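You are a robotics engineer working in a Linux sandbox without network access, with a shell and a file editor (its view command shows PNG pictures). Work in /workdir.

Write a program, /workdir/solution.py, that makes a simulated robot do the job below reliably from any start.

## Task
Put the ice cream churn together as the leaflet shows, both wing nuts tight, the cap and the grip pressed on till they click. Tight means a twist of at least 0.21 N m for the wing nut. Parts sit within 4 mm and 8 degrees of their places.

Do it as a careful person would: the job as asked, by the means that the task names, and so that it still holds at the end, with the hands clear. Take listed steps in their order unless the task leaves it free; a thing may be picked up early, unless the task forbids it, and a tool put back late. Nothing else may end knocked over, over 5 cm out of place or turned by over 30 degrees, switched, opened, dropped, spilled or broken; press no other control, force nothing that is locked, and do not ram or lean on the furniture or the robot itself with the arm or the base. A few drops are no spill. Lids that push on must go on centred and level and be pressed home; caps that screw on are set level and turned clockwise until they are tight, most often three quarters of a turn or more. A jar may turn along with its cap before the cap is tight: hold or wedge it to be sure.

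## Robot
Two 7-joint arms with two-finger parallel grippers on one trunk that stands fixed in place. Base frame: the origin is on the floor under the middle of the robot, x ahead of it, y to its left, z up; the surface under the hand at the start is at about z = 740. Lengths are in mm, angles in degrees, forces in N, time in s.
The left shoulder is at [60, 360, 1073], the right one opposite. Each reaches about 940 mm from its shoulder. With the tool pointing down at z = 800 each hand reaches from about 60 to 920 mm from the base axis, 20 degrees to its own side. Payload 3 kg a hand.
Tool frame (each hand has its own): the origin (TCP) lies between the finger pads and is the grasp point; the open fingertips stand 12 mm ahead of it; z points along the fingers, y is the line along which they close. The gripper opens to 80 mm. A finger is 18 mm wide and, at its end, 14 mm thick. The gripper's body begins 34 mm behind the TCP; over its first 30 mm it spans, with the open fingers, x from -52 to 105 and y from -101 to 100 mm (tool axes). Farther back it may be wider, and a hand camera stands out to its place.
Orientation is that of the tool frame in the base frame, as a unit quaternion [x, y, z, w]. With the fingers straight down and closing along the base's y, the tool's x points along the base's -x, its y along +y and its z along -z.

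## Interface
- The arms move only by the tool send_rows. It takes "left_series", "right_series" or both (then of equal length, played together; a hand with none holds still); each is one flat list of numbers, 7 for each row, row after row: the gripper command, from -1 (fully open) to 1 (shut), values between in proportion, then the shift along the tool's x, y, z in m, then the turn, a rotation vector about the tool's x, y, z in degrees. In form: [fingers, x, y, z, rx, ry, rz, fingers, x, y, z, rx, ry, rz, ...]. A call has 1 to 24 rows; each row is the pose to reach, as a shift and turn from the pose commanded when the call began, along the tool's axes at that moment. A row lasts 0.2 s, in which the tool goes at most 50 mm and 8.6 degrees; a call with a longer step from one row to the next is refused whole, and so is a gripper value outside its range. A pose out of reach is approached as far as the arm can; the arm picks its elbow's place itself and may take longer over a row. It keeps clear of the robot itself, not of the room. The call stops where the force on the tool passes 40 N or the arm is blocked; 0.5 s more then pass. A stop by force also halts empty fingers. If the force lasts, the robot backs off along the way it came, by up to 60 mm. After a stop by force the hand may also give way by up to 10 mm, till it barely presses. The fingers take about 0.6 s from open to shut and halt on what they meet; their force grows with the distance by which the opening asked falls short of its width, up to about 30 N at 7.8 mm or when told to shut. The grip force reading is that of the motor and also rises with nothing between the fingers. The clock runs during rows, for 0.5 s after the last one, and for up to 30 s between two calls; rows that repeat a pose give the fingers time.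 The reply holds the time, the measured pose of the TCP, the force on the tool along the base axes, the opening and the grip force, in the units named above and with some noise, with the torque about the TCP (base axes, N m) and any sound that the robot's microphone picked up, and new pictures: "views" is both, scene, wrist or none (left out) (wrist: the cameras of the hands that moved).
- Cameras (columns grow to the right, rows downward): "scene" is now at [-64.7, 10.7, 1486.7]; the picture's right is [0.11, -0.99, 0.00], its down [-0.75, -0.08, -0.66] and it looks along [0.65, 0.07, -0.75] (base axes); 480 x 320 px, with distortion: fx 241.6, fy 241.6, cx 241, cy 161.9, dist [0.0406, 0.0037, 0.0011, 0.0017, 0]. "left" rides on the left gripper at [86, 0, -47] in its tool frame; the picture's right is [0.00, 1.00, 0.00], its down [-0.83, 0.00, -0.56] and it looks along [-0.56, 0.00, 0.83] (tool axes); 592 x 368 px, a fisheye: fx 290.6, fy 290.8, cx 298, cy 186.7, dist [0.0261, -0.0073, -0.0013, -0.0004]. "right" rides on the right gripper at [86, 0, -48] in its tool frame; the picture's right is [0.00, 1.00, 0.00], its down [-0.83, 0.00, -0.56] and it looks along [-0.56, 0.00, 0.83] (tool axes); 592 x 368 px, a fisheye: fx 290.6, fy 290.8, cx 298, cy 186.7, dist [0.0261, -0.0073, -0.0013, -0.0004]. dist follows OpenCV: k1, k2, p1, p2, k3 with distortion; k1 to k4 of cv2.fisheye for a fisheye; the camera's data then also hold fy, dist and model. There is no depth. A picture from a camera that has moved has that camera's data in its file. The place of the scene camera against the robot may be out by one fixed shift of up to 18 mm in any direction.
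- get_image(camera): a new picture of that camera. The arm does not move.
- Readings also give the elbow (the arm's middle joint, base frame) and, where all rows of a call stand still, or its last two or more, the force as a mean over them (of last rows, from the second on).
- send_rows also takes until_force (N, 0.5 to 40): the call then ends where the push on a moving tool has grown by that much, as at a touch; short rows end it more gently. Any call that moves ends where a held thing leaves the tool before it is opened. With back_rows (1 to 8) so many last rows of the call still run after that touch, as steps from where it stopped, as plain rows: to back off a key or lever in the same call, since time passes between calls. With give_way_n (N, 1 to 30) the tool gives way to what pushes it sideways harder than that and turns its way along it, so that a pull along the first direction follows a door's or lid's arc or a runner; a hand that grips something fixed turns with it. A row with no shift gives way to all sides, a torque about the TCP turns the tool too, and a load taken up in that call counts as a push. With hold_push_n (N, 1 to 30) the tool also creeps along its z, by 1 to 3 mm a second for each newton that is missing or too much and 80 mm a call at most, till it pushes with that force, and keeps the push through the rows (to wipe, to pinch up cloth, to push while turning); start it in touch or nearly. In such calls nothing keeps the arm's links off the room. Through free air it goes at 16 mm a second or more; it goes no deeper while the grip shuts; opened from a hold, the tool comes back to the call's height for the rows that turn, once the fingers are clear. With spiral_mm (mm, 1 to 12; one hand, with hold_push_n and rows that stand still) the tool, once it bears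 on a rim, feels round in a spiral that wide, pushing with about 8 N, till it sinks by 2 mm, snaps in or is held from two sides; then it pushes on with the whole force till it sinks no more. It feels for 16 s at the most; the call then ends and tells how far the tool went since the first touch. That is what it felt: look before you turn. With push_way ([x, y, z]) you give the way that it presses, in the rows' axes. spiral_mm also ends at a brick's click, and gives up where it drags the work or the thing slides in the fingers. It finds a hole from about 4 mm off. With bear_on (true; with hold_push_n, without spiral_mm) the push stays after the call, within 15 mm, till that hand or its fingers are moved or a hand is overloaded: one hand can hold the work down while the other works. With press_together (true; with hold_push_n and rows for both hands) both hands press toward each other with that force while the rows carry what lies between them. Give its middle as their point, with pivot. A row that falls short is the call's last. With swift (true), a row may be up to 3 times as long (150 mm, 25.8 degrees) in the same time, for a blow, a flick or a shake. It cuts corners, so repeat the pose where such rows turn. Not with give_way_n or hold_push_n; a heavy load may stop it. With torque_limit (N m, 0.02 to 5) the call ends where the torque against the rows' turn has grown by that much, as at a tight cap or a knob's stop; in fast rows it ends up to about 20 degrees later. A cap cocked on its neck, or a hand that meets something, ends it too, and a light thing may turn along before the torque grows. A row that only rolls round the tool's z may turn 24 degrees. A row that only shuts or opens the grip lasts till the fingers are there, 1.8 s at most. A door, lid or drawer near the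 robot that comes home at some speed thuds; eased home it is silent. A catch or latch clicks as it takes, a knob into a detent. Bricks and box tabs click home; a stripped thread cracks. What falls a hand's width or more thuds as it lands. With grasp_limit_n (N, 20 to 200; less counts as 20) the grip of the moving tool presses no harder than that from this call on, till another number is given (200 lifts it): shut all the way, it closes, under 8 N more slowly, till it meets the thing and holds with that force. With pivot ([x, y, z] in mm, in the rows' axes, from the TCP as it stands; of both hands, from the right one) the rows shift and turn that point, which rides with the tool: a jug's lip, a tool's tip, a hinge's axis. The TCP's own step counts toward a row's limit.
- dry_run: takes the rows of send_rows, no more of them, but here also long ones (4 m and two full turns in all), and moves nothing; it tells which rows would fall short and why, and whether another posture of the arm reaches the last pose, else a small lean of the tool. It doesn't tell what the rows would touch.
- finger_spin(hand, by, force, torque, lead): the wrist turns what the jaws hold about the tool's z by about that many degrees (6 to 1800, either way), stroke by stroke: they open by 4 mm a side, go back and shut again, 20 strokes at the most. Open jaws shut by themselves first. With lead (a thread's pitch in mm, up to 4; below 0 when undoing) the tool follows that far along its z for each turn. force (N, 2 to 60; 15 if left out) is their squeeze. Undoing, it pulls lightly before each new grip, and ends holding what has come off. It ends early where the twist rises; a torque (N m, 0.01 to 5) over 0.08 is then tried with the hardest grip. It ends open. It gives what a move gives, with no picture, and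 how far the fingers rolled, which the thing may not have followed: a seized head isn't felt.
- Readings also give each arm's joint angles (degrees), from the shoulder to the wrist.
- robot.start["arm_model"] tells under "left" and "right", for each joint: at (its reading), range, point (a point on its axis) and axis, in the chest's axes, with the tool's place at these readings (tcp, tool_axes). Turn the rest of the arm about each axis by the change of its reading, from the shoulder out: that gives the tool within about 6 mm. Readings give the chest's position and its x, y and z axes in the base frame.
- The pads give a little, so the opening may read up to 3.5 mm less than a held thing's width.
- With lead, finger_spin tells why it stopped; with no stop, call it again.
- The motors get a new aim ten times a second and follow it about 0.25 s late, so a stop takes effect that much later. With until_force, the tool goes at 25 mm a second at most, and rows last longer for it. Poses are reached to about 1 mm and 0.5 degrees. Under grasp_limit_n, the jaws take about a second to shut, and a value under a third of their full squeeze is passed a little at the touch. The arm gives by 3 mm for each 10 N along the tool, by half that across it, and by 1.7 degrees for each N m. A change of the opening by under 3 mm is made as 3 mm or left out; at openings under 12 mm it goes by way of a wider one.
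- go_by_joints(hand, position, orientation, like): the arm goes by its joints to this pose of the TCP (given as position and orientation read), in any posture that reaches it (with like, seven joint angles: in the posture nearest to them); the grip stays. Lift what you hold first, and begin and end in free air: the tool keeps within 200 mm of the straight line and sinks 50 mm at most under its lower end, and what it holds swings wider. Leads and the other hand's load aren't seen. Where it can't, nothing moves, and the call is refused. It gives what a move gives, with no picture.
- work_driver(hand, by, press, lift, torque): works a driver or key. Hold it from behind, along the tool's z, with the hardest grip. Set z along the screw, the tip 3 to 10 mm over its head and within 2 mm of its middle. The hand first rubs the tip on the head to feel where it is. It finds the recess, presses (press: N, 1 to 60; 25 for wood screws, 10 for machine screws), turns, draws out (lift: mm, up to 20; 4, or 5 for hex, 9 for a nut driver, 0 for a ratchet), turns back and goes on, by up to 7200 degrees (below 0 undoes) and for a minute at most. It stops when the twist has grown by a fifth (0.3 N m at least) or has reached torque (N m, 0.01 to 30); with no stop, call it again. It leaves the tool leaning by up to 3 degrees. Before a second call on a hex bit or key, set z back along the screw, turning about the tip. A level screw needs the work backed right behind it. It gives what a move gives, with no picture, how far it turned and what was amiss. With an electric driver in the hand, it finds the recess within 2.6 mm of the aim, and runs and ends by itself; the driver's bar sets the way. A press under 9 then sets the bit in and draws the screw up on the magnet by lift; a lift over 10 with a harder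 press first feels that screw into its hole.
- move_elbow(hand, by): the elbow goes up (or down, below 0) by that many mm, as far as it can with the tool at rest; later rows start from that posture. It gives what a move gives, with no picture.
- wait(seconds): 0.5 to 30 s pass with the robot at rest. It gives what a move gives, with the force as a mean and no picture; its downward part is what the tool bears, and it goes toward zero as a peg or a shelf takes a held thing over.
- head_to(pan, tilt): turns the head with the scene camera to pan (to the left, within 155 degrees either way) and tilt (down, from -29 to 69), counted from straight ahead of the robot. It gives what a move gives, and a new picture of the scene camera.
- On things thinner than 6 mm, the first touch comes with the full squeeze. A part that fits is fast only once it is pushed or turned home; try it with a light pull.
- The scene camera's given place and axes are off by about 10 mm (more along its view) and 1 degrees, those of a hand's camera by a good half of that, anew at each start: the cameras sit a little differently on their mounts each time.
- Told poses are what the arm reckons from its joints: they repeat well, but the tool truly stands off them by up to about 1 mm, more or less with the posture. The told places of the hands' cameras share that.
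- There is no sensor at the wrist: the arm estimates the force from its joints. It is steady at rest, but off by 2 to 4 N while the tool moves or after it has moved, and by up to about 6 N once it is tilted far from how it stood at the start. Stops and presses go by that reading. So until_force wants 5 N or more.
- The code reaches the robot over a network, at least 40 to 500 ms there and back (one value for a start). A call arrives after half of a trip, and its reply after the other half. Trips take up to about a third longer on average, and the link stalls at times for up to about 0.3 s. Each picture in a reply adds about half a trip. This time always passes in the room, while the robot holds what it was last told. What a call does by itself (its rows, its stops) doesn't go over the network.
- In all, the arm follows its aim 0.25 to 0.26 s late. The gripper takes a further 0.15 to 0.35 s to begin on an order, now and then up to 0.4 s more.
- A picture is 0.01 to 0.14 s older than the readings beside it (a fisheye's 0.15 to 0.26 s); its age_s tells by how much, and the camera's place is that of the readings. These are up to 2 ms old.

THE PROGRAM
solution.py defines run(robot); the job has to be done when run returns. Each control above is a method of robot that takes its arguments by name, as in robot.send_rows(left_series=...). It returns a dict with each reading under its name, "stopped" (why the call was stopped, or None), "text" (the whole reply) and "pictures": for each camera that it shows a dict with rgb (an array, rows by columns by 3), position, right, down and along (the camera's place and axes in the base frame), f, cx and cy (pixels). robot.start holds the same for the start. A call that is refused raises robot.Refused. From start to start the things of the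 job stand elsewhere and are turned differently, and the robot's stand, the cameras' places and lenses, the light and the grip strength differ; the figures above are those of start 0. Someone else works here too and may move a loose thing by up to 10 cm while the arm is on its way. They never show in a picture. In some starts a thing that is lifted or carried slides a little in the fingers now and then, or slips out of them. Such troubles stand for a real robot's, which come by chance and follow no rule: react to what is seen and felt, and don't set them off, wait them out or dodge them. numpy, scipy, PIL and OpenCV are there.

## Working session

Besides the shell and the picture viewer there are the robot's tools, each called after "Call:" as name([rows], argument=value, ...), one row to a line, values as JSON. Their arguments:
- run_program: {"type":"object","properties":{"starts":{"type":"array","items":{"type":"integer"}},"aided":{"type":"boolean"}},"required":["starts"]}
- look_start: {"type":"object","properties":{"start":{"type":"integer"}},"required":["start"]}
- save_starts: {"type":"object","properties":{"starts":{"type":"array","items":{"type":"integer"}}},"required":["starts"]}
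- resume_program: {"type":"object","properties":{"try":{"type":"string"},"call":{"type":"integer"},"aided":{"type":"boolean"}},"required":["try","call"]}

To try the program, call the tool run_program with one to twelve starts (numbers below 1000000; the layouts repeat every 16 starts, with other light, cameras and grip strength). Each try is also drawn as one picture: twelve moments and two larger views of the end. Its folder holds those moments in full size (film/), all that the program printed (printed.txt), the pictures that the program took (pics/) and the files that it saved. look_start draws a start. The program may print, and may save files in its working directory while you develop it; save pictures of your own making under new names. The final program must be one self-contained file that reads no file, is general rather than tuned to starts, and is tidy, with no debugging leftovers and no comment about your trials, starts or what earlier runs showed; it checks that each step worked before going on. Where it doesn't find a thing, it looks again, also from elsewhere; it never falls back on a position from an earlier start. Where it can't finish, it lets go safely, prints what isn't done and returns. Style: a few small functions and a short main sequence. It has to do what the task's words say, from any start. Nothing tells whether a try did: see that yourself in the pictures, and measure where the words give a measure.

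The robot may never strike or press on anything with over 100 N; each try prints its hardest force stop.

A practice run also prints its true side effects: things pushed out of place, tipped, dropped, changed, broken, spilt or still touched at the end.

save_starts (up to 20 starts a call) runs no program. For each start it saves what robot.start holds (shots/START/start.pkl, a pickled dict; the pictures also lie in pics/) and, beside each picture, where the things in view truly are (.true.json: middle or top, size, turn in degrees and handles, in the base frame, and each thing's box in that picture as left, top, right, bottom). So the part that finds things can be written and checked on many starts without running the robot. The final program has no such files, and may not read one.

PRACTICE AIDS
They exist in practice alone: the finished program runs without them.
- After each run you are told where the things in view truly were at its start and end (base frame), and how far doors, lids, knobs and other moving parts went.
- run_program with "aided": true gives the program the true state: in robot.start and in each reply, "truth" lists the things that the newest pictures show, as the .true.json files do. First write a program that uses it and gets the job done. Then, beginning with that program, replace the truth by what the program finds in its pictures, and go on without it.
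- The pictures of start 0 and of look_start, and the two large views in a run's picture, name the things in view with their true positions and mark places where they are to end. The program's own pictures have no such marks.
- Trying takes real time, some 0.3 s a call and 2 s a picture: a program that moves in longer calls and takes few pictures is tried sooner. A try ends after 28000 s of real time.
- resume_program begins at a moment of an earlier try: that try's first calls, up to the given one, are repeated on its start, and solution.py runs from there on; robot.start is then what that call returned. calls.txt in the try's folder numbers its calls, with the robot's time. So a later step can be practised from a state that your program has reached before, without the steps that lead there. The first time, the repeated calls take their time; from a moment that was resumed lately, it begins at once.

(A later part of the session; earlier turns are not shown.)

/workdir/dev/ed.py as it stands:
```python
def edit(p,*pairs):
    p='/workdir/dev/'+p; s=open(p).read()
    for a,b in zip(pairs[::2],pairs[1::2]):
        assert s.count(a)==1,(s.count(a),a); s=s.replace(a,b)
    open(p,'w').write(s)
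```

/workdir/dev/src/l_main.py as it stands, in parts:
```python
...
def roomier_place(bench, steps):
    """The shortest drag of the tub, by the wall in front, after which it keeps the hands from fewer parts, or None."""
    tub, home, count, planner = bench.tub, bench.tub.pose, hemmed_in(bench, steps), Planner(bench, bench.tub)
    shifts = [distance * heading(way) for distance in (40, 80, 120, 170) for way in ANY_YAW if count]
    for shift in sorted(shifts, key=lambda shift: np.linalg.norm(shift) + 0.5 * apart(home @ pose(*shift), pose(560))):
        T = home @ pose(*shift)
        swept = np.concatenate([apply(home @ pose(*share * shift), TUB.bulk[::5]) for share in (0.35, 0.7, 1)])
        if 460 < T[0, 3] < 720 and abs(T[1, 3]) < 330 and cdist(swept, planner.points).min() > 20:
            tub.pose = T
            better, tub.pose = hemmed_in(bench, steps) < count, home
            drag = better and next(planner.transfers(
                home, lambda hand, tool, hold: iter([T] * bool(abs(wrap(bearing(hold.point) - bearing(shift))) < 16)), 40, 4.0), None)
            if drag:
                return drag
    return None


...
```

```bash
cd /workdir/dev; cat src/h_look.py src/i_handle.py src/j_job.py
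```

```text
# ---------------------------------------------------------------- looking

LOOKOUTS = [(570, 100, 0), (570, 350, 0)]
MORE_LOOKOUTS = [(740, 150, -60), (450, 200, -40), (720, 450, -50), (700, 0, 50), (430, 450, 0)]
FOUND = 0.5


def look_from(bench, hand, x, y, z, yaw, pitch):
    """A picture from a pose, or from as near to it as the arm can come."""
    points, inwards = bench.obstacles(), -heading(bearing([x, y, 0] - hand.chain.shoulder))
    poses = (pose(*back * inwards) @ tool_at(x, y, z, yaw, pitch) for back in range(0, 400, 20))
    T = next((T for T in poses if posture(hand, T, points) > 18), None)
    if T is not None:
        travel(bench, hand, T)
    return hand.look()


def look_down(bench, hand, lookouts):
    sign, hand.fingers = hand.chain.sign, -1.0
    return [look_from(bench, hand, x, sign * y, 1100, sign * yaw, -20) for x, y, yaw in lookouts]


def find_tub(bench, hand):
    """Finds the tub, and on it the true place of this hand's camera. Returns the pictures."""
    views = []
    for lookouts in (LOOKOUTS, MORE_LOOKOUTS):
        views += look_down(bench, hand, lookouts)
        for x, y, _ in patches(TUB, pose(z=TABLE), views, GRID[..., 0] > 330, count=1):
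            ahead, close = bearing([x, y, 0] - hand.chain.shoulder), []
            for yaw, z, pitch in ((0, 985, 0), (-70, 1000, -5), (70, 1000, -5), (0, 1010, 15), (0, 1000, -20)):
                at = [x, y, z] - 3 * pitch * heading(ahead + yaw)
                close.append(look_from(bench, hand, *at, ahead + yaw, pitch))
            T = match_colour(TUB, [pose(x, y, TABLE)], close, 48, 12)[0]
            for _ in range(2):
                T, agreed = calibrate(T, close)
                if agreed > 0.52:
                    bench.tub.pose = T
                    return views + close
                hand.mount = np.zeros(6)
    raise Failed("the tub was not found")


def recognise(bench, parts, views):
    """Looks for parts anywhere on the table in these pictures. Returns those that are not in them."""
    for part in parts:
        part.pose = None
    for part in parts:
        merit, T = locate(part.shape, part.ways(), views, bench.top, bench.others(part))
        part.pose = T if merit > FOUND else None
    return [part for part in parts if part.pose is None]


def find(bench, parts, views=()):
    """Finds parts in the pictures at hand, else in new ones from more and more places."""
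    missing, views = recognise(bench, parts, views), list(views)
    for lookouts, hand in itertools.product((LOOKOUTS, MORE_LOOKOUTS), bench.hands):
        if missing:
            views += look_down(bench, hand, lookouts)
            missing = recognise(bench, missing, views)
    if missing:
        raise Failed(f"the {missing[0].name} was not found")


def find_label(bench, views):
    """Turns the tub's frame so that its label is on the -y side, as in the leaflet."""
    sides = sorted([bench.tub.pose, bench.tub.pose @ pose(yaw=180)], key=lambda T: -T[0, 1])
    for hand in sorted(bench.hands, key=lambda hand: hand.chain.shoulder @ sides[0][:3, 1]):
        if np.ptp([label_shown(T, views) for T in sides]) < 0.004:
            x, y, _ = apply(sides[0], [0, -120, 0])
            views = [*views, look_from(bench, hand, x, y, 980, bearing(sides[0][:3, 1]), 0)]
    bench.tub.pose = max(sides, key=lambda T: label_shown(T, views))


def survey(bench):
    views = [view for hand in bench.hands for view in find_tub(bench, hand)]
    bench.map_table(views)
    find(bench, bench.parts[1:], views)
    find_label(bench, views)




# ---------------------------------------------------------------- taking and setting down

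def find_again(bench, part, view):
    """Measures a resting part in a close picture. Returns whether it is still where it was thought to be."""
    before, others = part.pose, bench.others(part)
    if apply(before, part.shape.points)[:, 2].min() > TABLE + 10:
        T, agreed = snap(part.shape, before, [view], [2, 2, 2, 2, 2, 4], others)
        merit = 1.5 * agreed
    else:
        merit, T = rest_fit(part.shape, before, [view], others)
    if merit < 0.75 or part.fell:
        around = np.linalg.norm(GRID[..., :2] - apply(before, part.shape.middle)[:2], axis=2) < 140
        merit, T = max((merit, T), locate(part.shape, part.ways(), [view], around & bench.top, others), key=lambda item: item[0] + 0.04 * (item[1] is T))
    if merit < FOUND:
        find(bench, [part], [view])
        return False
    part.pose = part.shape.aligned(T, before)
    return alike(part.pose, before, 8, 8)


def approach(bench, part, transfer):
    """Brings the open fingers round a part, measuring it on the way. Returns whether it stayed for that."""
    hand, tool = transfer.hand, transfer.tool
    hand.fingers = 1 - opening(transfer.hold.width) / 40
    travel(bench, hand, backed(part.pose @ tool, HOVER))
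    views = [hand.look()]
    if not find_again(bench, part, views[0]):
        return False
    for distance in (45, 0):
        stopped = hand.move(backed(part.pose @ tool, distance), until_force=10)
        views.append(hand.look())
        T, _ = snap(part.shape, part.pose, views, [2, 2, 0.7, 0, 0, 2], bench.others(part))
        if stopped or agreement(part.shape, T, views[-1:], bench.others(part)) < 0.2:
            hand.move(backed(hand.pose, HOVER - distance))
            return False
        part.pose = T
    return True


def take(bench, part, transfer):
    """Grasps a part. Returns whether that worked."""
    hand = transfer.hand
    if not approach(bench, part, transfer):
        return False
    x, _, z = (inverse(part.pose @ transfer.tool) @ hand.pose)[:3, 3]
    hand.shut()
    if not -4.5 < hand.width - transfer.hold.width < 4 or hand.width < 1.5:
        hand.open(opening(transfer.hold.width))
        hand.move(backed(hand.pose, HOVER))
        return False
    hand.planned = pose(-x, 0, -z) @ inverse(transfer.tool)
    hand.hold(part, hand.planned)
    return True


def search_load(hand, view, others):
    """The best fit for a held part that has slid and turned between the pads by more than a little."""
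    shape, tool = hand.load.shape, hand.pose
    turns = itertools.product(range(-16, 17, 8), range(-24, 25, 8), (-10, 0, 10) if shape.radius > 30 else (0,))
    poses = match_edges(shape, [tool @ turn(angles) @ hand.grasp for angles in turns], [view], 9, others, plane=tool[:3, ::2].T)
    fits = [snap(shape, T, [view], [3, 2, 3, 5, 6, 5], others, tool) for T in [hand.load.pose, *poses[:8]]]
    return snap(shape, max(fits, key=lambda item: item[1])[0], [view], [3, 2, 3, 5, 6, 5], others, tool)


def measure_load(hand, view, others=()):
    """Measures how the held part sits in the fingers. Returns the share of its edges that agree."""
    part = hand.load
    best = fit(part.shape, part.pose, [view], [0.1, 0.5, 0.1, 0.3, 0.3, 1], others, frame=hand.pose)
    loose = snap(part.shape, part.pose, [view], [3, 0.5, 3, 1, 6, 2], others, hand.pose)
    best = loose if loose[1] > best[1] + 0.06 else best
    far = search_load(hand, view, others)
    best = far if far[1] > best[1] + 0.1 else best
    hand.hold(part, inverse(hand.pose) @ part.shape.aligned(best[0], part.pose))
    return best[1]


def check_load(bench, hand):
    """Measures the held part, and fails if it has slid so far that it has to be taken anew. Returns the picture."""
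    view = hand.look()
    measure_load(hand, view, bench.others())
    slid = hand.grasp @ inverse(hand.planned)
    if np.linalg.norm(slid[:3, 3]) > 6 or np.linalg.norm(turn_of(slid)) > 5:
        raise Failed(f"the {hand.load.name} slid in the fingers")
    return view


def carry_pose(hand, T):
    """The tool pose that puts the held part at T."""
    return T @ inverse(hand.grasp)


def descend(hand, T, height, step=1.0, force=6.0, share=1.0):
    """Takes the held part's foot to a height over a pose without turning it. Returns whether it touched on the way.

    It makes up for that share of the distance by which it is off to the side.
    """
    axes = T[:3, :3] if lean(T) < 5 else np.eye(3)
    shift = axes @ (((T - hand.load.pose)[:3, 3] @ axes + height * UP) * [share, share, 1])
    return bool(hand.move(pose(*shift) @ hand.pose, step=step, until_force=force))


def let_go(hand, rise=40.0):
    """Opens the fingers a little and raises the hand."""
    hand.hold(None, None)
    hand.open(opening(hand.width))
    hand.move(raised(hand.pose, rise))


def set_down(bench, hand, goal):
    """Puts the held part on the table."""
    part = hand.load
    travel(bench, hand, carry_pose(hand, raised(goal, 40)))
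    measure_load(hand, hand.look())
    goal = raised(goal, TABLE - apply(goal, part.shape.points)[:, 2].min())
    hand.move(carry_pose(hand, raised(goal, 6)), until_force=10)
    descend(hand, goal, -1.5, 0.6, 5)
    part.pose = settled(goal)
    let_go(hand)


def put_aside(bench, hand):
    """Puts the held part on the handiest free spot, however it sits in the fingers."""
    part, planner = hand.load, Planner(bench, hand.load)
    goal = resting(part.shape, part.pose if lean(part.pose) > 30 else level(part.pose))

    def cost(T):
        poses = [raised(carry_pose(hand, T), dz) for dz in (0, 20, 50)]
        return min(planner.risk(hand, poses, hand.width, 4.0), 1000) + awkwardness(hand, poses[0]) + apart(T, part.pose) / 10
    set_down(bench, hand, min((pose(*spot[:2], 0, yaw) @ goal for spot in planner.spots[hand] for yaw in ANY_YAW), key=cost))


def fetch(bench, part, seats, rise, steepest=90):
    """Gets a part into a hand, held so that it can go onto one of the seats. Returns that transfer."""
    for _ in range(14):
        transfer, last = Planner(bench, part).next_move(seats, rise, steepest)
        tool = part.pose @ transfer.tool
        if not take(bench, part, transfer):
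            part.misses.append(tool)
            continue
        transfer.hand.move(raised(transfer.hand.pose, 15), step=5)
        measure_load(transfer.hand, transfer.hand.look())
        if last:
            return transfer
        set_down(bench, transfer.hand, transfer.goal)
    raise Failed(f"the {part.name} could not be taken")


# ---------------------------------------------------------------- bringing a part to its seat

def measure_churn(bench, views, stud=None):
    """Measures the tub as this hand sees it from here; it may have been turned along about a stud."""
    frame = [bench.tub, bench.yoke] if bench.yoke.fitted else [bench.tub]
    group, others, T = Group([(part.shape, part.pose) for part in frame]), bench.others(*frame), settled(bench.tub.pose)
    if stud is not None:
        T = match_edges(group, [about(stud, pose(yaw=-angle)) @ T for angle in range(-4, 31, 2)], views, 4, steps=4)[0]
    best = snap(group, T, views, [2, 2, 1, 0, 0, 1], others)
    if best[1] < 0.42:
        starts = [T, match_colour(TUB, [T], views, 120, 20)[0]]
        turned = match_edges(group, [start @ pose(yaw=yaw) for start in starts for yaw in range(-60, 61, 4)], views[-1:], 24)
        best = max([best] + [snap(group, T, views, [3, 3, 1, 0, 0, 3], others) for T in turned[:4]], key=lambda item: item[1])
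    if best[1] < 0.33:
        raise Failed("the churn is not where it was")
    bench.move_churn(best[0])
    bench.move_churn(fit(TUB, bench.tub.pose, views, [0.7, 0.7, 0.5, 0, 0, 0.7], bench.others(bench.tub), FINE)[0])


def measure_fitted(bench, part, views, doubt):
    """Measures a part on the churn. It keeps its pose if too little of it shows."""
    T, agreed = fit(part.shape, part.pose, views, doubt, bench.others(part), FINE)
    if agreed > 0.3:
        part.pose = T
    return agreed


def sight(bench, hand, host, seat, heights):
    """Lowers the held part by stages over its seat on a host, and measures both on the way. Returns the seat's pose."""
    views = []
    for above in heights:
        T = carry_pose(hand, host.pose @ seat @ pose(z=above))
        if not views or apart(hand.pose, T) > 8:
            travel(bench, hand, T)
        else:
            hand.move(T, until_force=10)
        views.append(check_load(bench, hand))
        measure_churn(bench, views)
    if host is not bench.tub:
        measure_fitted(bench, host, views, [0.7, 0.7, 0, 0, 0, 2])
    return host.pose @ seat


def height(hand, seat):
    """How far the held part is above its seat."""
    return (inverse(seat) @ hand.load.pose)[2, 3]


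def steer(hand, seat, mouth):
    """Lowers the held part to the height where it enters, by short steps that each bring it nearer to the axis."""
    for count, above in enumerate(np.linspace(height(hand, seat), mouth, 5)[1:], 1):
        if descend(hand, seat, above, share=1 / count):
            return


def push(hand, force, **options):
    """Presses straight down, with the fingers as they are."""
    hand.send([hand.pose] * 4, hold_push_n=force, push_way=(-hand.pose[2, :3]).tolist(), **options)


def slide_on(bench, hand, seat, rest=1.5):
    """Lowers the held part to within rest of its seat, feeling for the way in at a rim. Returns whether it got there."""
    for feel in ({}, {}, {"spiral_mm": 2.5}, {"spiral_mm": 2.5}):
        descend(hand, seat, -1.5, 1.5, share=0)
        if height(hand, seat) > rest:
            push(hand, 7, **feel)
        if height(hand, seat) < rest:
            check_load(bench, hand)
            return True
    return False


def lower_dasher(bench, hand, seat):
    """Lowers the dasher into the middle of the can. Returns whether it got there."""
    before = hand.grasp
    descend(hand, seat, 97, share=0)
    check_load(bench, hand)
    if np.linalg.norm(turn_of(inverse(before) @ hand.grasp)) > 1.5 or descend(hand, seat, 14, 3, 8, share=0):
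        return False
    view = check_load(bench, hand)
    measure_churn(bench, [view])
    measure_fitted(bench, bench.can, [view], [1, 1, 0, 0, 0, 0])
    seat = pose(*(bench.can.pose - seat)[:2, 3]) @ seat
    steer(hand, seat, 3)
    return slide_on(bench, hand, seat)


def lower_lid(bench, hand, seat):
    """Slides the lid down the shaft as far as the gripper can follow, and centres it over the can."""
    if not slide_on(bench, hand, seat @ pose(z=24)):
        return False
    steer(hand, pose(*(bench.can.pose - seat)[:2, 3]) @ seat, 11)
    return True


def lower_crank(bench, hand, seat):
    """Slides the crank onto the square, and turns it, with the dasher, till it lies along the yoke."""
    if not slide_on(bench, hand, seat):
        return False
    motion = about(seat[:3, 3], pose(yaw=wrap(bearing(bench.tub.pose[:3, 0]) - bearing(hand.load.pose[:3, 0]))))
    hand.move(motion @ hand.pose, angle=2)
    bench.dasher.pose = motion @ bench.dasher.pose
    return True


def set_on_bead(bench, hand, seat):
    """Lowers the cap or the grip till it stands on the bead that it has to be pressed over."""
    return slide_on(bench, hand, seat, 4.5)


def inspect(bench, hand, part):
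    """Measures a part on the churn from two sides. Returns the share of its edges that agree."""
    views, way = [hand.look()], hand.chain.sign * np.sign(-45 - hand.chain.twist(hand.pose))
    aside = about(part.pose[:3, 3], pose(yaw=55 * way)) @ hand.pose
    if posture(hand, aside, bench.obstacles()) > 8:
        travel(bench, hand, aside)
        views.append(hand.look())
    measure_churn(bench, views)
    part.pose, agreed = snap(part.shape, part.pose, views, [1, 1, 3, 2, 2, 4], bench.others(part))
    if bench.dasher.fitted:
        measure_fitted(bench, bench.dasher, views, [1, 1, 0, 0, 0, 3])
    if bench.crank.fitted:
        measure_fitted(bench, bench.crank, views, [0.7, 0.7, 0.7, 1.5, 1.5, 3])
    return agreed
```

```bash
cd /workdir/dev; cat z_log.py z_tr.py rep.py
```

```text
# ---- DEV ONLY
import pickle, time as _time, sys as _sys, functools, traceback
np.set_printoptions(precision=1, suppress=True, linewidth=200)
_LOG = open('log.txt', 'w'); _NV = [0]; _T0 = _time.time(); _B = []; _CALLS = [0]; _LAST = [None]
def _fmt(x):
    if isinstance(x, (float, np.floating)): return '%.2f' % x
    if isinstance(x, np.ndarray) and x.shape == (4, 4): return '<%.1f %.1f %.1f y%.1f l%.1f>' % (*x[:3, 3], bearing(x[:3, 0]), lean(x))
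    if isinstance(x, Part): return x.name
    if isinstance(x, Hand): return x.side
    if isinstance(x, Transfer): return 'Tr(%s yp%s w%.0f goal%s)' % (x.hand.side, np.round(yaw_pitch(x.goal @ x.tool)), x.hold.width, _fmt(x.goal)) + ' c%.0f' % x.cost
    if isinstance(x, tuple): return '(' + ' '.join(map(_fmt, x)) + ')'
    return str(x)
def log(*a):
    t = max([h.reply['time_s'] for h in _B[0].hands]) if _B else 0
    print('%.0f #%d v%d' % (t, _CALLS[0], _NV[0] - 1), *map(_fmt, a), file=_LOG, flush=True)
class _Proxy:
    def __init__(s, robot): s._r = robot; s.start = robot.start; s.Refused = robot.Refused
    def __getattr__(s, n):
        f = getattr(s._r, n)
        def g(**k):
            r = f(**k); _CALLS[0] += 1; _LAST[0] = r
            extra = [l for l in r['text'].split('\n') if l and not l.startswith(('left_', 'right_', 'time_s', 'chest', 'head ', 'pictures', 'views', 'left joints allow', 'right joints allow', 'stopped in', 'hardest press', 'stops so far'))]
            if r.get('stopped') or extra:
                side = 'left' if 'left_series' in k or k.get('hand') == 'left' else 'right'
                log('   >', n, (r.get('stopped') or '').split(';')[0][8:110], '|'.join(extra)[:300], 'F', np.array(r.get(side + '_contact_force', 0)), 'z', r.get(side + '_position', [0] * 3)[2])
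            return r
        return g
def _state(b): return dict(clicks=[h.clicks for h in b.hands], fell=[p.fell for p in b.parts], parts=[(p.pose, p.fitted) for p in b.parts], mount=[h.mount for h in b.hands], tint=[h.table_tint for h in b.hands])
_look = Hand.look
def _look2(self):
    v = _look(self); pic = dict(self.reply['pictures'][self.side]); pic['rgb'] = cv2.imencode('.png', pic['rgb'])[1]
    d = dict(pic=pic, pose=self.pose, width=self.width, side=self.side, t=self.reply['time_s'], by=_sys._getframe(1).f_code.co_name,
             load=_B[0].parts.index(self.load) if self.load else None, state=_state(_B[0]), truth=self.reply.get('truth'))
    v.number = _NV[0]; _NV[0] += 1
    pickle.dump(d, open('v%03d.pkl' % v.number, 'wb'))
    return v
Hand.look = _look2
_binit = Bench.__init__
def _binit2(self, robot): _binit(self, _Proxy(robot)); _B[:] = [self]
Bench.__init__ = _binit2
def checkpoint(b, name):
    pickle.dump(dict(_state(b), top=b.top, walls=b.walls, fingers=[h.fingers for h in b.hands], calls=_CALLS[0], at=[h.pose for h in b.hands],
                     loads=[(b.parts.index(h.load), h.grasp) if h.load else None for h in b.hands]), open(f'cp_{name}.pkl', 'wb'))
    log('CHECKPOINT', name, 'real %.0f' % (_time.time() - _T0))
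def restore(robot, path):
    b = Bench(robot); c = pickle.load(open('/workdir/runs/' + path + '.pkl', 'rb'))
    for p, (T, f) in zip(b.parts, c['parts']): p.pose, p.fitted = T, f
    for h, m, t, f, l in zip(b.hands, c['mount'], c['tint'], c['fingers'], c['loads']):
        h.mount, h.table_tint, h.fingers = m, t, f
        if l: h.hold(b.parts[l[0]], l[1])
    assert all(np.linalg.norm(h.pose - T) < 1.5 for h, T in zip(b.hands, c['at'])), 'replay diverged'
    for h, n in zip(b.hands, c.get('clicks', [int(b.cap.fitted), 0])): h.clicks = n
    b.top, b.walls, _CALLS[0] = c['top'], c['walls'], c['calls']
    return b
def trace(name, show=lambda a, k, r: ()):
    f = globals()[name]
    @functools.wraps(f)
    def g(*a, **k):
        try: r = f(*a, **k)
        except Failed as e: log(name, 'FAILED', e); raise
        log(name, *[x for x in a if isinstance(x, (Part, Hand))], '->', r, *show(a, k, r)); return r
    globals()[name] = g
def _g(h): return np.r_[h.grasp[:3, 3], turn_of(h.grasp @ turn([0, 180, 0]))].round(2).tolist() if h.load else None
for _n, _s in dict(roomier_place=None, find_again=lambda a, k, r: (a[1].pose,), approach=lambda a, k, r: (a[1].pose,), take=lambda a, k, r: ('w', a[2].hand.width),
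                   measure_load=lambda a, k, r: (_g(a[0]),), set_down=None, find=None).items():
    if _n in globals(): trace(_n, *([_s] if _s else []))
def _off(a, k, r): return ('off %.2f %.2f %.1f' % tuple((a[0].load.pose - a[1])[:3, 3]), a[0].force) if a[0].load else ()
trace('sight', lambda a, k, r: ('tub', a[0].tub.pose)); trace('steer', _off); trace('slide_on', lambda a, k, r: _off(a[1:], k, r)); trace('lower_dasher'); trace('lower_lid', lambda a, k, r: _off(a[1:], k, r))
trace('inspect', lambda a, k, r: (a[2].pose, 'tub', a[0].tub.pose, *([a[0].dasher.pose] if a[0].dasher.fitted else []), *([a[0].crank.pose] if a[0].crank.fitted else []))); trace('seated'); trace('shake_lid')
trace('regrip', lambda a, k, r: (a[2].pose, 'w', a[1].width, 'tub', a[0].tub.pose)); trace('run_down', lambda a, k, r: (a[0].width,)); trace('tighten', lambda a, k, r: ('idle', np.mean(a[3]), np.std(a[3]), 'Mz', _TW[:], a[1].width, 'tub', a[0].tub.pose))
trace('place'); trace('put_aside'); trace('look_for', lambda a, k, r: (a[1].part.pose,)); trace('press_cap'); trace('press_grip'); trace('screw_down', lambda a, k, r: (a[1].pose,)); trace('make_room', lambda a, k, r: (a[0].tub.pose,)); trace('touch', lambda a, k, r: (r.pose,))
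_TW = []; _spin = spin
def spin(h, c, a, step=22.5, **k):
    r = _spin(h, c, a, step, **k)
    if a == 4: _TW.append(int(round(100 * h.torque[2])))
    else: _TW.clear()
    return r
_send = Hand.send
def _send2(h, *a, **k):
    r = _send(h, *a, **k)
    if _sys._getframe(3).f_code.co_name.startswith('press_'): log('  press z %.1f' % h.pose[2, 3], h.force, np.hypot(*h.torque[:2]))
    return r
Hand.send = _send2
_install = install; _survey = survey
def install(b, step): _install(b, step); checkpoint(b, step.part.name.split()[-1] + str(b.parts.index(step.part)))
def survey(b): _survey(b); checkpoint(b, 'survey')
_nm = Planner.next_move
def _nm2(self, *a):
    try: r = _nm(self, *a)
    except Failed as e: log('plan FAILED', e); raise
    log('plan', self.part, self.part.pose, r); return r
Planner.next_move = _nm2
_mc = measure_churn
def measure_churn(b, *a):
    T = b.tub.pose; _mc(b, *a)
    if not alike(T, b.tub.pose, 6, 6): log('churn MOVED', T, b.tub.pose)
"""rep.py run start... : the unusual lines of the logs"""
import sys,re,glob
run=sys.argv[1]
for d in sorted(glob.glob(f'/workdir/runs/{run}_start*'),key=lambda d:int(d.split('start')[1])):
    if sys.argv[2:] and d.split('start')[1] not in sys.argv[2:]: continue
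    L=open(d+'/log.txt').read().split('\n'); print('==',d.split('/')[-1],' '.join(re.findall(r'CHECKPOINT (\S+)',' '.join(L))[-1:]), L[-2][:12])
    out=[]
    for i,l in enumerate(L):
        if re.search(r'FAILED|left the tool|heard: (?!snap)|blocked|passed its limit|out of reach|(take|seated|slide_on|lower_\w+) \w+( nut)? -> False|shake|MOVED|leant|put_aside|look_for|roomier_place -> Tr',l):
            if 'left the tool' in l and 'run_down' in L[i+1]: continue
            out.append('  '+l[:150])
    print('\n'.join(out[:7]+(['  ...%d more'%(len(out)-10)]+out[-3:] if len(out)>10 else out[7:])))
```

```bash
cd /workdir/dev; python3 - <<'E'
from ed import edit
edit('src/l_main.py','for distance in (40, 80, 120, 170) for way','for distance in (40, 80, 120, 170, 220) for way')
E
./mk.sh; cat src/c_shapes.py src/d_vision.py | head -430
```

```text
# ---------------------------------------------------------------- models of the parts

def stencil(loops):
    """A test for whether 2D points lie well inside an outline; further loops are holes in it."""
    low = np.min(loops[0], axis=0) - 1
    size = np.ceil((np.max(loops[0], axis=0) + 1 - low) * 5).astype(int)
    mask = np.zeros(size[::-1], np.uint8)
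    cv2.fillPoly(mask, [np.round((np.array(loop) - low) * 5).astype(np.int32) for loop in loops], 1)
    mask = cv2.erode(mask, np.ones((5, 5), np.uint8)).astype(bool)

    def inside(u, v):
        i = np.clip((u - low[0]) * 5 + 0.5, 0, size[0] - 1).astype(int)
        return mask[np.clip((v - low[1]) * 5 + 0.5, 0, size[1] - 1).astype(int), i]
    return inside


def spread(a, b, step):
    n = max(1, round(np.linalg.norm(np.subtract(b, a)) / step))
    return a + ((np.arange(n) + 0.5) / n)[:, None] * np.subtract(b, a)


def edge(a, b, normal1, normal2, step):
    """Rows of point, tangent and the normals of both faces along a straight edge."""
    tangent = np.subtract(b, a) / np.linalg.norm(np.subtract(b, a))
    return [[p, tangent, normal1, normal2] for p in spread(a, b, step)]


def lathe(outline, step, x=0.0):
    """A turned solid; the outline of (radius, height) corners runs anticlockwise."""
    corners = np.array([[r, 0, z] for r, z in outline], float)
    runs = np.roll(corners, -1, axis=0) - corners
    normals = np.c_[runs[:, 2], runs[:, 1], -runs[:, 0]] / np.linalg.norm(runs, axis=1)[:, None]
    rows = []
    for i, corner in enumerate(corners):
        ring = np.array([corner, [0, 1, 0], normals[i - 1], normals[i]])
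        count = max(12, round(2 * math.pi * corner[0] / step)) if corner[0] > 0 else 0
        rows += [apply(pose(yaw=360 * k / count), ring) for k in range(count)]
        if normals[i][0] > 0.3:
            sides = [apply(pose(yaw=a), normals[i]) for a in (-5, 5)]
            seam = np.array(edge(corner, corner + runs[i], *sides, step))
            rows += [row for a in range(0, 360, 10) for row in apply(pose(yaw=a), seam)]
    rows = np.array(rows)
    rows[:, 0, 0] += x
    flat = stencil([outline + [(-r, z) for r, z in outline[::-1]]] if outline[0][0] == 0 else [outline])
    return rows, lambda p: flat(np.hypot(p[..., 0] - x, p[..., 1]), p[..., 2])


def prism(loops, bottom, top, step, frame=np.eye(4)):
    """An extruded solid; the first loop runs anticlockwise, and so do the holes that follow it."""
    rows = []
    for k, loop in enumerate(loops):
        corners = np.c_[loop, np.zeros(len(loop))]
        runs = np.roll(corners, -1, axis=0) - corners
        normals = np.cross(runs, UP) / np.linalg.norm(runs, axis=1)[:, None] * (-1 if k else 1)
        for i, corner in enumerate(corners):
            for z, face in ((bottom, -UP), (top, UP)):
                rows += edge(corner + z * UP, corner + runs[i] + z * UP, normals[i], face, step)
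            rows += edge(corner + bottom * UP, corner + top * UP, normals[i - 1], normals[i], step)
    rows = np.array(rows) @ frame[:3, :3].T
    rows[:, 0] += frame[:3, 3]
    flat, back = stencil(loops), inverse(frame)

    def inside(points):
        p = apply(back, points)
        return flat(p[..., 0], p[..., 1]) & (p[..., 2] > bottom + 0.3) & (p[..., 2] < top - 0.3)
    return rows, inside


def disc(radius, x=0.0, count=24):
    return [(x + radius * math.cos(a), radius * math.sin(a)) for a in np.arange(count) * 2 * math.pi / count]


def oblong(x0, x1, half):
    return [(x0, -half), (x1, -half), (x1, half), (x0, half)]


def pin(radius, bottom, top, x=0.0):
    return lathe([(0, bottom), (radius, bottom), (radius, top - 0.8), (radius - 0.8, top), (0, top)], 1.5, x)


class Shape:
    """A rigid part: the edges that a camera can see, and the room that it takes.

    It looks the same after a turn by period (0 if it is round). Its colour shows at its spots.
    """

    def __init__(self, *solids, colour=None, period=0, spots=None):
        self.colour, self.period = colour, period
        self.tests = [inside for _, inside in solids]
        self.pieces = [rows[:, 0] for rows, _ in solids]
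        self.points, self.tangents, *self.normals = np.concatenate([rows for rows, _ in solids]).swapaxes(0, 1)
        self.crease = (self.normals[0] * self.normals[1]).sum(1) < 0.75
        self.low, self.high = self.points.min(0), self.points.max(0)
        self.middle = (self.low + self.high) / 2
        self.radius = float(np.linalg.norm(self.points - self.middle, axis=1).max())
        cloud = np.random.default_rng(0).uniform(self.low, self.high, (20000, 3))
        cloud = cloud[self.inside(cloud)]
        self.spots = cloud[:80] if spots is None else np.array(spots)
        points = np.r_[self.points, cloud]
        self.bulk = points[np.unique(np.round(points / 6), axis=0, return_index=True)[1]]

    def inside(self, points):
        return np.any([test(points) for test in self.tests], axis=0)

    def aligned(self, T, like):
        """The pose that looks just as T does and is turned the least from another."""
        R = T[:3, :3].T @ like[:3, :3]
        angle = bearing([R[0, 0] + R[1, 1], R[1, 0] - R[0, 1]])
        return T @ pose(yaw=angle - (wrap(angle, self.period) if self.period else 0))

    def hides(self, T, points, eye):
        """Which points the part, standing at T, hides from the eye."""
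        start = apply(inverse(T), points)
        way = apply(inverse(T), eye) - start
        way /= np.linalg.norm(way, axis=1)[:, None]
        with np.errstate(divide="ignore", invalid="ignore"):
            ends = np.sort([(self.low - start) / way, (self.high - start) / way], axis=0)
        near, far = np.maximum(ends[0].max(1), 0.5), ends[1].min(1)
        hidden = far > near
        depth = near[hidden, None] + (far - near)[hidden, None] * np.linspace(0, 1, 36) ** 1.5
        hidden[hidden] = self.inside(start[hidden, None] + depth[..., None] * way[hidden, None]).any(1)
        return hidden

    def edges(self, T, eye, others=()):
        """The points and tangents of the edges in sight, and which of them are outlines."""
        to_eye = apply(inverse(T), eye) - self.points
        first, second = ((n * to_eye).sum(1) > 0 for n in self.normals)
        outline = first != second
        keep = np.flatnonzero(outline | (self.crease & first))
        for shape, at in [(self, T), *others]:
            keep = keep[~shape.hides(at, apply(T, self.points[keep]), eye)]
        return apply(T, self.points[keep]), self.tangents[keep] @ T[:3, :3].T, outline[keep]


class Group:
    """Shapes that move as one with the first of them."""

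    def __init__(self, placed):
        first, T = placed[0]
        self.middle, self.aligned = first.middle, first.aligned
        self.members = [(shape, inverse(T) @ at) for shape, at in placed]

    def edges(self, T, eye, others=()):
        placed = [(shape, T @ at) for shape, at in self.members]
        found = [shape.edges(at, eye, [*others, *placed[:i], *placed[i + 1:]]) for i, (shape, at) in enumerate(placed)]
        return [np.concatenate(column) for column in zip(*found)]


# A colour is a range of hue, of saturation and of brightness, all measured against the table's.
OAK = ((-57, -29), (0.28, 9), (-9, 9))
BEECH = ((-50, -24), (0.15, 0.55), (-9, 9))
BRASS = ((-78, -53), (0.25, 9), (-9, 9))
RED = ((-10, 26), (0.25, 9), (-9, 9))
BLUE = ((105, 165), (0.2, 9), (-9, 9))
STEEL = ((42, 82), (0.11, 0.35), (-9, 0.1))
CREAM = ((15, 75), (0.06, 0.25), (-0.5, 9))
WHITE = ((25, 80), (0.08, 0.3), (0.0, 9))
BLACK = ((-180, 180), (0, 0.35), (-9, -0.5))

STUD = 95.0
CRANK_PIN = 58.0
WING = [(5.5, 2), (12.9, 5.1), (16.4, 14.2), (14.7, 19.5), (9.4, 20), (4.5, 9.8)]
PADDLE = [oblong(4, 35, 38), [(5.6, -30), (28.4, -30), (28.4, -4), (5.6, -4)], [(5.6, 4), (28.4, 4), (28.4, 30), (5.6, 30)]]
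BAR = [(112, -11), (112, 11), (20, 22), (-20, 22), (-112, 11), (-112, -11), (-20, -22), (20, -22)]
ARM = [(10, 8.9), (10, -8.9)] + [(60.3 + y, -x) for x, y in disc(8.9, count=12)[:7]]

TUB = Shape(
    lathe([(0, 0), (72, 0), (82, 124.5), (73, 124.5), (63.7, 14), (0, 14)], 7),
    lathe([(43, 13), (47.2, 13), (47.2, 24.5), (43, 24.5)], 7),
    *(prism([oblong(80.2, 108, 12)], 135.5, 138.7, 4, pose(yaw=yaw)) for yaw in (0, 180)),
    *(pin(3, 138, 164, x) for x in (-STUD, STUD)),
    colour=OAK, period=180, spots=[(x, y, 124) for r in (40, 75) for x, y in disc(r)])
CAN = Shape(lathe([(0, 0), (40, 0), (40, 105), (37, 105), (37, 4), (0, 4)], 5),
            colour=(STEEL, BLACK), spots=[(x, y, 104) for r in (15, 33) for x, y in disc(r)])
DASHER = Shape(
    lathe([(0, 0), (6, 0), (6, 141), (0, 141)], 4), prism([oblong(-3.9, 3.9, 3.9)], 140, 160, 2), pin(3, 159, 168),
    *(prism(PADDLE, -2, 2, 5, pose(z=38, yaw=yaw) @ turn([90, 0, 0])) for yaw in (0, 90, 180, 270)),
    colour=CREAM, period=90,
    spots=[r * heading(yaw) + z * UP for yaw in (0, 90, 180, 270) for r in (11, 18, 25, 32) for z in (4, 38, 72)])
LID = Shape(lathe([(6.2, 0), (36, 0), (36, 6), (43, 6), (43, 10), (13, 10), (13, 24), (6.2, 24)], 3), colour=BLUE)
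YOKE = Shape(prism([BAR, disc(10.5), disc(3.6, STUD, 12), disc(3.6, -STUD, 12)], 0, 12, 4), colour=RED, period=180)
NUT = Shape(lathe([(3.3, 0), (7.9, 0), (6.1, 13), (3.3, 13)], 1.5),
            *(prism([WING], -1.6, 1.6, 1.5, pose(yaw=yaw) @ turn([90, 0, 0])) for yaw in (0, 180)),
            colour=BRASS, period=180)
BUSH = Shape(lathe([(6.2, 0), (10, 0), (10, 12), (16, 12), (16, 20), (6.2, 20)], 2),
             colour=WHITE, spots=[(x, y, 20) for r in (9, 14) for x, y in disc(r)])
CRANK = Shape(prism([disc(12.9, count=36), oblong(-4.2, 4.2, 4.2)], 0, 18, 2), prism([ARM], 0, 8, 3),
              pin(4, 7, 38, CRANK_PIN), colour=RED, period=360)
CAP = Shape(lathe([(0, 0), (10, 0), (10, 13), (6, 17), (0, 17)], 1.5), colour=BLACK)
GRIP = Shape(lathe([(4.5, 0), (8.9, 0), (12.5, 12), (12.5, 36.4), (10, 40), (0.1, 40), (0.1, 31), (4.5, 31)], 2), colour=BEECH)


# ---------------------------------------------------------------- measuring in pictures

FINGER = [[(x, y, z) for x in (-9, 9) for y in (0, 14) for z in (-6, 12)],
          [(x, y, z) for x in (-10, 10) for y, z in ((8, -6), (15, -6), (14, -40), (28, -40), (27, -24))]]
FINE = (5, 3, 2, 1.5, 1.5)


class View:
    """A picture from a hand's fisheye camera, with the hand's state at that moment."""

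    def __init__(self, picture, hand):
        self.hand, self.tool, self.width = hand, hand.pose, hand.width
        self.load = [(hand.load.shape, hand.load.pose)] if hand.load else []
        self.rgb = picture["rgb"]
        self.image = cv2.GaussianBlur(np.sqrt(self.rgb.astype(np.float32) + 8) * 16, (0, 0), 0.6)
        self.told = np.eye(4)
        axes = np.array([picture["right"], picture["down"], picture["along"]]).T
        self.told[:3, :3], self.told[:3, 3] = Rotation.from_matrix(axes).as_matrix(), picture["position"]
        self.focal = np.array([picture["f"], picture["fy"]])
        self.centre = np.array([picture["cx"], picture["cy"]])
        self.lens = np.r_[picture["dist"][::-1], 1]
        self.cache = {}

    def cached(self, name, make):
        key = (name, self.hand.mount.tobytes() if name in ("camera", "open") else None)
        if key not in self.cache:
            self.cache[key] = make()
        return self.cache[key]

    @property
    def camera(self):
        mount = self.hand.mount
        return self.cached("camera", lambda: self.told @ pose(*mount[:3]) @ turn(mount[3:]))

    @property
    def eye(self):
        return self.camera[:3, 3]

    def project(self, points):
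        p = (points - self.eye) @ self.camera[:3, :3]
        r = np.hypot(p[..., 0], p[..., 1]) + 1e-9
        angle = np.arctan2(r, p[..., 2])
        return p[..., :2] * (angle * np.polyval(self.lens, angle ** 2) / r)[..., None] * self.focal + self.centre

    def shift(self, points):
        """How the points' pixels change with a shift along each base axis."""
        pixels = self.project(points + 0.1 * np.eye(4, 3)[:, None])
        return (pixels[:3] - pixels[3]).transpose(1, 2, 0) / 0.1

    def on_level(self, pixels, z):
        """Where the rays through the pixels meet a level plane."""
        m = (np.asarray(pixels, float) - self.centre) / self.focal
        angle = bent = np.hypot(m[..., 0], m[..., 1]) + 1e-9
        for _ in range(5):
            angle = bent / np.polyval(self.lens, angle ** 2)
        rays = np.concatenate([m * (np.sin(angle) / bent)[..., None], np.cos(angle)[..., None]], -1)
        rays = rays @ self.camera[:3, :3].T
        return self.eye + rays * ((z - self.eye[2]) / np.minimum(rays[..., 2], -0.05))[..., None]

    def open_mask(self):
        """The pixels that are neither at the border nor behind a finger."""
        rows, columns = np.indices(self.rgb.shape[:2])
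        mask = (np.hypot(columns - self.centre[0], rows - self.centre[1]) < 1.07 * self.focal[0]).astype(np.uint8)
        for piece, side in itertools.product(FINGER, (-1, 1)):
            corners = (np.array(piece) + [0, self.width / 2, 0]) * [1, side, 1]
            cv2.fillConvexPoly(mask, cv2.convexHull(self.project(apply(self.tool, corners)).astype(np.int32)), 0)
        return cv2.erode(mask, np.ones((7, 7), np.uint8), borderValue=0)

    def shows(self, pixels):
        return pick(self.cached("open", self.open_mask), pixels, cv2.INTER_NEAREST) > 0

    def tint(self):
        """Each pixel's red and blue against its green, as one complex number, and its brightness."""
        logs = np.log(cv2.GaussianBlur(self.rgb.astype(np.float32), (0, 0), 0.8) + 6)
        return logs[..., 0] - logs[..., 1] + 1j * (logs[..., 2] - logs[..., 1]), logs.mean(2)

    def colours(self):
        """Hue, saturation and brightness against the table's."""
        tint, light = self.tint()
        if self.hand.table_tint is None:
            shown = tint[self.open_mask() > 0]
            self.hand.table_tint = complex(np.median(shown.real), np.median(shown.imag))
        tint -= self.hand.table_tint
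        table = (abs(tint) < 0.05).astype(np.float32) + 1e-4
        around = cv2.blur(light * table, (81, 81)) / cv2.blur(table, (81, 81))
        return np.dstack([np.angle(tint, deg=True), abs(tint), light - around]).astype(np.float32)

    def painted(self, colour):
        """1 at the pixels of a colour, or of one of several, and 0 elsewhere."""
        masks = (cv2.inRange(self.cached("colours", self.colours), *bounds.T) for bounds in np.reshape(colour, (-1, 3, 2)) * 1.0)
        return self.cached(colour, lambda: np.max(list(masks), axis=0) / np.float32(255))

    def outline(self, shape, T):
        """0 at the pixels that a thing covers, 1 elsewhere."""
        mask = np.ones(self.rgb.shape[:2], np.uint8)
        for piece in shape.pieces:
            hull = cv2.convexHull(np.round(self.project(apply(T, piece))).astype(np.int32))
            cv2.polylines(cv2.fillConvexPoly(mask, hull, 0), [hull], True, 0, 3)
        return mask

    def uncovered(self, others):
        """1 at the pixels in sight that none of these things covers, 0 elsewhere."""
        masks = [self.cached(T.tobytes(), lambda: self.outline(shape, T)) for shape, T in [*others, *self.load]]
        return np.min([self.cached("open", self.open_mask), *masks], axis=0)

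    def slopes(self):
        dx, dy = (cv2.Sobel(self.image, cv2.CV_32F, *order, scale=0.125) for order in ((1, 0), (0, 1)))
        return np.dstack([(dx * dx).sum(2), (dx * dy).sum(2), (dy * dy).sum(2)])

    def edges(self, shape, T, others=()):
        """A model's visible edges: points, pixels, normals in the picture, and the pixels' change with a shift."""
        points, tangents, outline = shape.edges(T, self.eye, [*others, *(o for o in self.load if o[0] is not shape)])
        pixels = self.project(points)
        keep = self.shows(pixels)
        points, tangents, outline, pixels = points[keep], tangents[keep], outline[keep], pixels[keep]
        shift = self.shift(points)
        along = np.einsum("nij,nj->ni", shift, tangents)
        normals = along[:, ::-1] * [-1, 1] / (np.linalg.norm(along, axis=1)[:, None] + 1e-9)
        return points, pixels, normals, shift, np.where(outline, 1.0, 0.4)

    def support(self, pixels, normals):
        """From 0 to 1, how clearly the picture has an edge with these normals at these pixels."""
        xx, xy, yy = np.moveaxis(pick(self.cached("slopes", self.slopes), pixels), -1, 0)
        across = xx * normals[..., 0] ** 2 + 2 * xy * normals[..., 0] * normals[..., 1] + yy * normals[..., 1] ** 2
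        slope = np.sqrt(np.maximum(across - 3 * (xx + yy - across), 0))
        return slope * slope / (slope * slope + 4 * slope + 30)

    def nearest_edges(self, pixels, normals, reach):
        """How far along its normal each pixel is from an edge in the picture, and how clear that edge is."""
        steps = np.arange(-reach - 1, reach + 1.01, 0.25)
        lines = pixels[:, None] + steps[:, None] * normals[:, None]
        aside = normals[:, None, ::-1] * [-1, 1]
        profile = sum(pick(self.image, lines + k * aside, cv2.INTER_CUBIC) for k in (-0.8, 0, 0.8)) / 3
        slope = np.linalg.norm(profile[:, 4:] - profile[:, :-4], axis=2)
        before, here, after, steps = slope[:, :-2], slope[:, 1:-1], slope[:, 2:], steps[3:-3]
        merit = ((here >= before) & (here > after)) * np.sqrt(here) * np.exp(-(steps / reach) ** 2)
        best = (np.arange(len(pixels)), merit.argmax(1))
        bend = np.minimum(before[best] - 2 * here[best] + after[best], -1e-6)
        offset = steps[best[1]] + np.clip(0.125 * (before[best] - after[best]) / bend, -0.2, 0.2)
        return offset, (merit[best] > 0) * np.clip((here[best] - 2.5) / 8, 0, 1)


def pick(image, pixels, way=cv2.INTER_LINEAR):
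    """An image's values at an array of pixels."""
    if pixels.size == 0:
        return np.zeros(pixels.shape[:-1] + image.shape[2:], image.dtype)
    grid = pixels.astype(np.float32).reshape(-1, *pixels.shape[-2:])
    return cv2.remap(image, grid, None, way).reshape(pixels.shape[:-1] + image.shape[2:])


def about(point, T):
    """The motion T with its rotation taken about a point."""
    return pose(*point) @ T @ pose(*-np.asarray(point))


def slide(poses, span, steps, score, plane=np.eye(3)[:2]):
    """Slides each pose within a plane to where it scores best. Returns them, the best first."""
    line = np.linspace(-span, span, 2 * steps + 1)
    shifts = np.array(list(itertools.product(line, line))) @ plane
    scores = [score(T, shifts) for T in poses]
    return [pose(*shifts[scores[i].argmax()]) @ poses[i] for i in np.argsort(-np.max(scores, axis=1))]


def match_colour(shape, poses, views, span, steps=8):
    def score(T, shifts):
        spots = apply(T, shape.spots) + shifts[:, None]
        return sum(pick(view.painted(shape.colour), view.project(spots)).mean(1) for view in views)
    return slide(poses, span, steps, score)


def match_edges(shape, poses, views, span, others=(), steps=8, **options):
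    def score(T, shifts):
        total, count = np.zeros(len(shifts)), 10.0
        for view in views:
            _, pixels, normals, shift, weight = view.edges(shape, T, others)
            total += view.support(pixels + (shift @ shifts.T).transpose(2, 0, 1), normals) @ weight
            count += weight.sum()
        return total / count
    return slide(poses, span, steps, score, **options)


def fit(shape, T, views, doubt, others=(), reaches=(3, 2, 1.5, 1.5), frame=np.eye(4), mount_doubt=None):
    """Fits a model's pose to the edges in the pictures. Returns it with the share of edges that agree.

    doubt is how far the pose may be off: a shift along and a turn about the axes of frame. With
    mount_doubt the camera's place on its hand is fitted too.
    """
    doubt = np.r_[doubt, np.zeros(6) if mount_doubt is None else mount_doubt] + 1e-4
    total, agreed, R = np.zeros(12), 0.0, frame[:3, :3]
    for reach in reaches:
        middle, rows = apply(T, shape.middle), []
        for view in views:
            points, pixels, normals, shift, weight = view.edges(shape, T, others)
            offset, clear = view.nearest_edges(pixels, normals, reach)
            along, axes = np.einsum("ni,nij->nj", normals, shift), view.camera[:3, :3]
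            rows.append(np.c_[along @ R, np.radians(np.cross(points - middle, along)) @ R, -along @ axes,
                              -np.radians(np.cross(points - view.eye, along)) @ axes, offset, clear, weight])
        rows = np.concatenate(rows)
        J, (offset, clear, weight) = rows[:, :12], rows[:, 12:].T
        step = np.zeros(12)
        for _ in range(8):
            trust = 4 * clear * weight / (1 + ((offset - J @ step) / (0.4 * reach)) ** 2) ** 2
            step = np.linalg.solve((J.T * trust) @ J + np.diag(doubt ** -2), (J.T * trust) @ offset - total / doubt ** 2)
        total += step
        T = pose(*R @ step[:3]) @ about(middle, turn(R @ step[3:6])) @ T
        if mount_doubt is not None:
            views[0].hand.mount = views[0].hand.mount + step[6:]
        agreed = float((clear * weight)[abs(offset - J @ step) < 0.7].sum() / (weight.sum() + 5))
    return T, agreed


def snap(shape, T, views, doubt, others=(), frame=np.eye(4)):
    """The better of two fits: to the nearest edges, and to the strong ones farther off."""
    fits = [fit(shape, T, views, doubt, others, reaches, frame) for reaches in ((3, 2, 1.5, 1.5), (14, 10, 7, 4, 3, 2, 1.5))]
    T_fit, agreed = fits[fits[1][1] > fits[0][1] + 0.02]
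    return shape.aligned(T_fit, T), agreed


def agreement(shape, T, views, others=()):
    """The share of a model's edges that the pictures show where it stands."""
    return fit(shape, T, views, [0.3] * 3 + [0] * 3, others, reaches=(1.5,))[1]


def calibrate(T, views):
    """Finds where a camera sits on its hand from pictures of the tub. Returns the tub's pose and the fit's merit."""
    hand, rows, places = views[0].hand, [np.c_[np.zeros((3, 2)), np.eye(3) / 30]], [np.zeros(3)]
    for view in views:
        seen = match_edges(TUB, [raised(T, dz) for dz in range(-20, 21, 4)], [view], 24, steps=14)[0]
        seen, _ = fit(TUB, seen, [view], [3, 3, 3, 0.5, 0.5, 3])
        rows.append(np.c_[np.eye(3)[:, :2], -view.camera[:3, :3]])
        places.append(seen[:3, 3] - TABLE * UP)
    x, y, *shift = np.linalg.lstsq(np.concatenate(rows), np.concatenate(places), rcond=None)[0]
    hand.mount = hand.mount + np.r_[shift, 0, 0, 0]
    T = match_edges(TUB, [pose(x, y, TABLE, yaw) for yaw in range(0, 180, 2)], views[:3], 2, steps=1)[0]
    return fit(TUB, T, views, [3, 3, 0, 0, 0, 2], reaches=(4, 3, 3, 2, 2, 1.5, 1.5), mount_doubt=[3] * 3 + [0.8] * 3)
```

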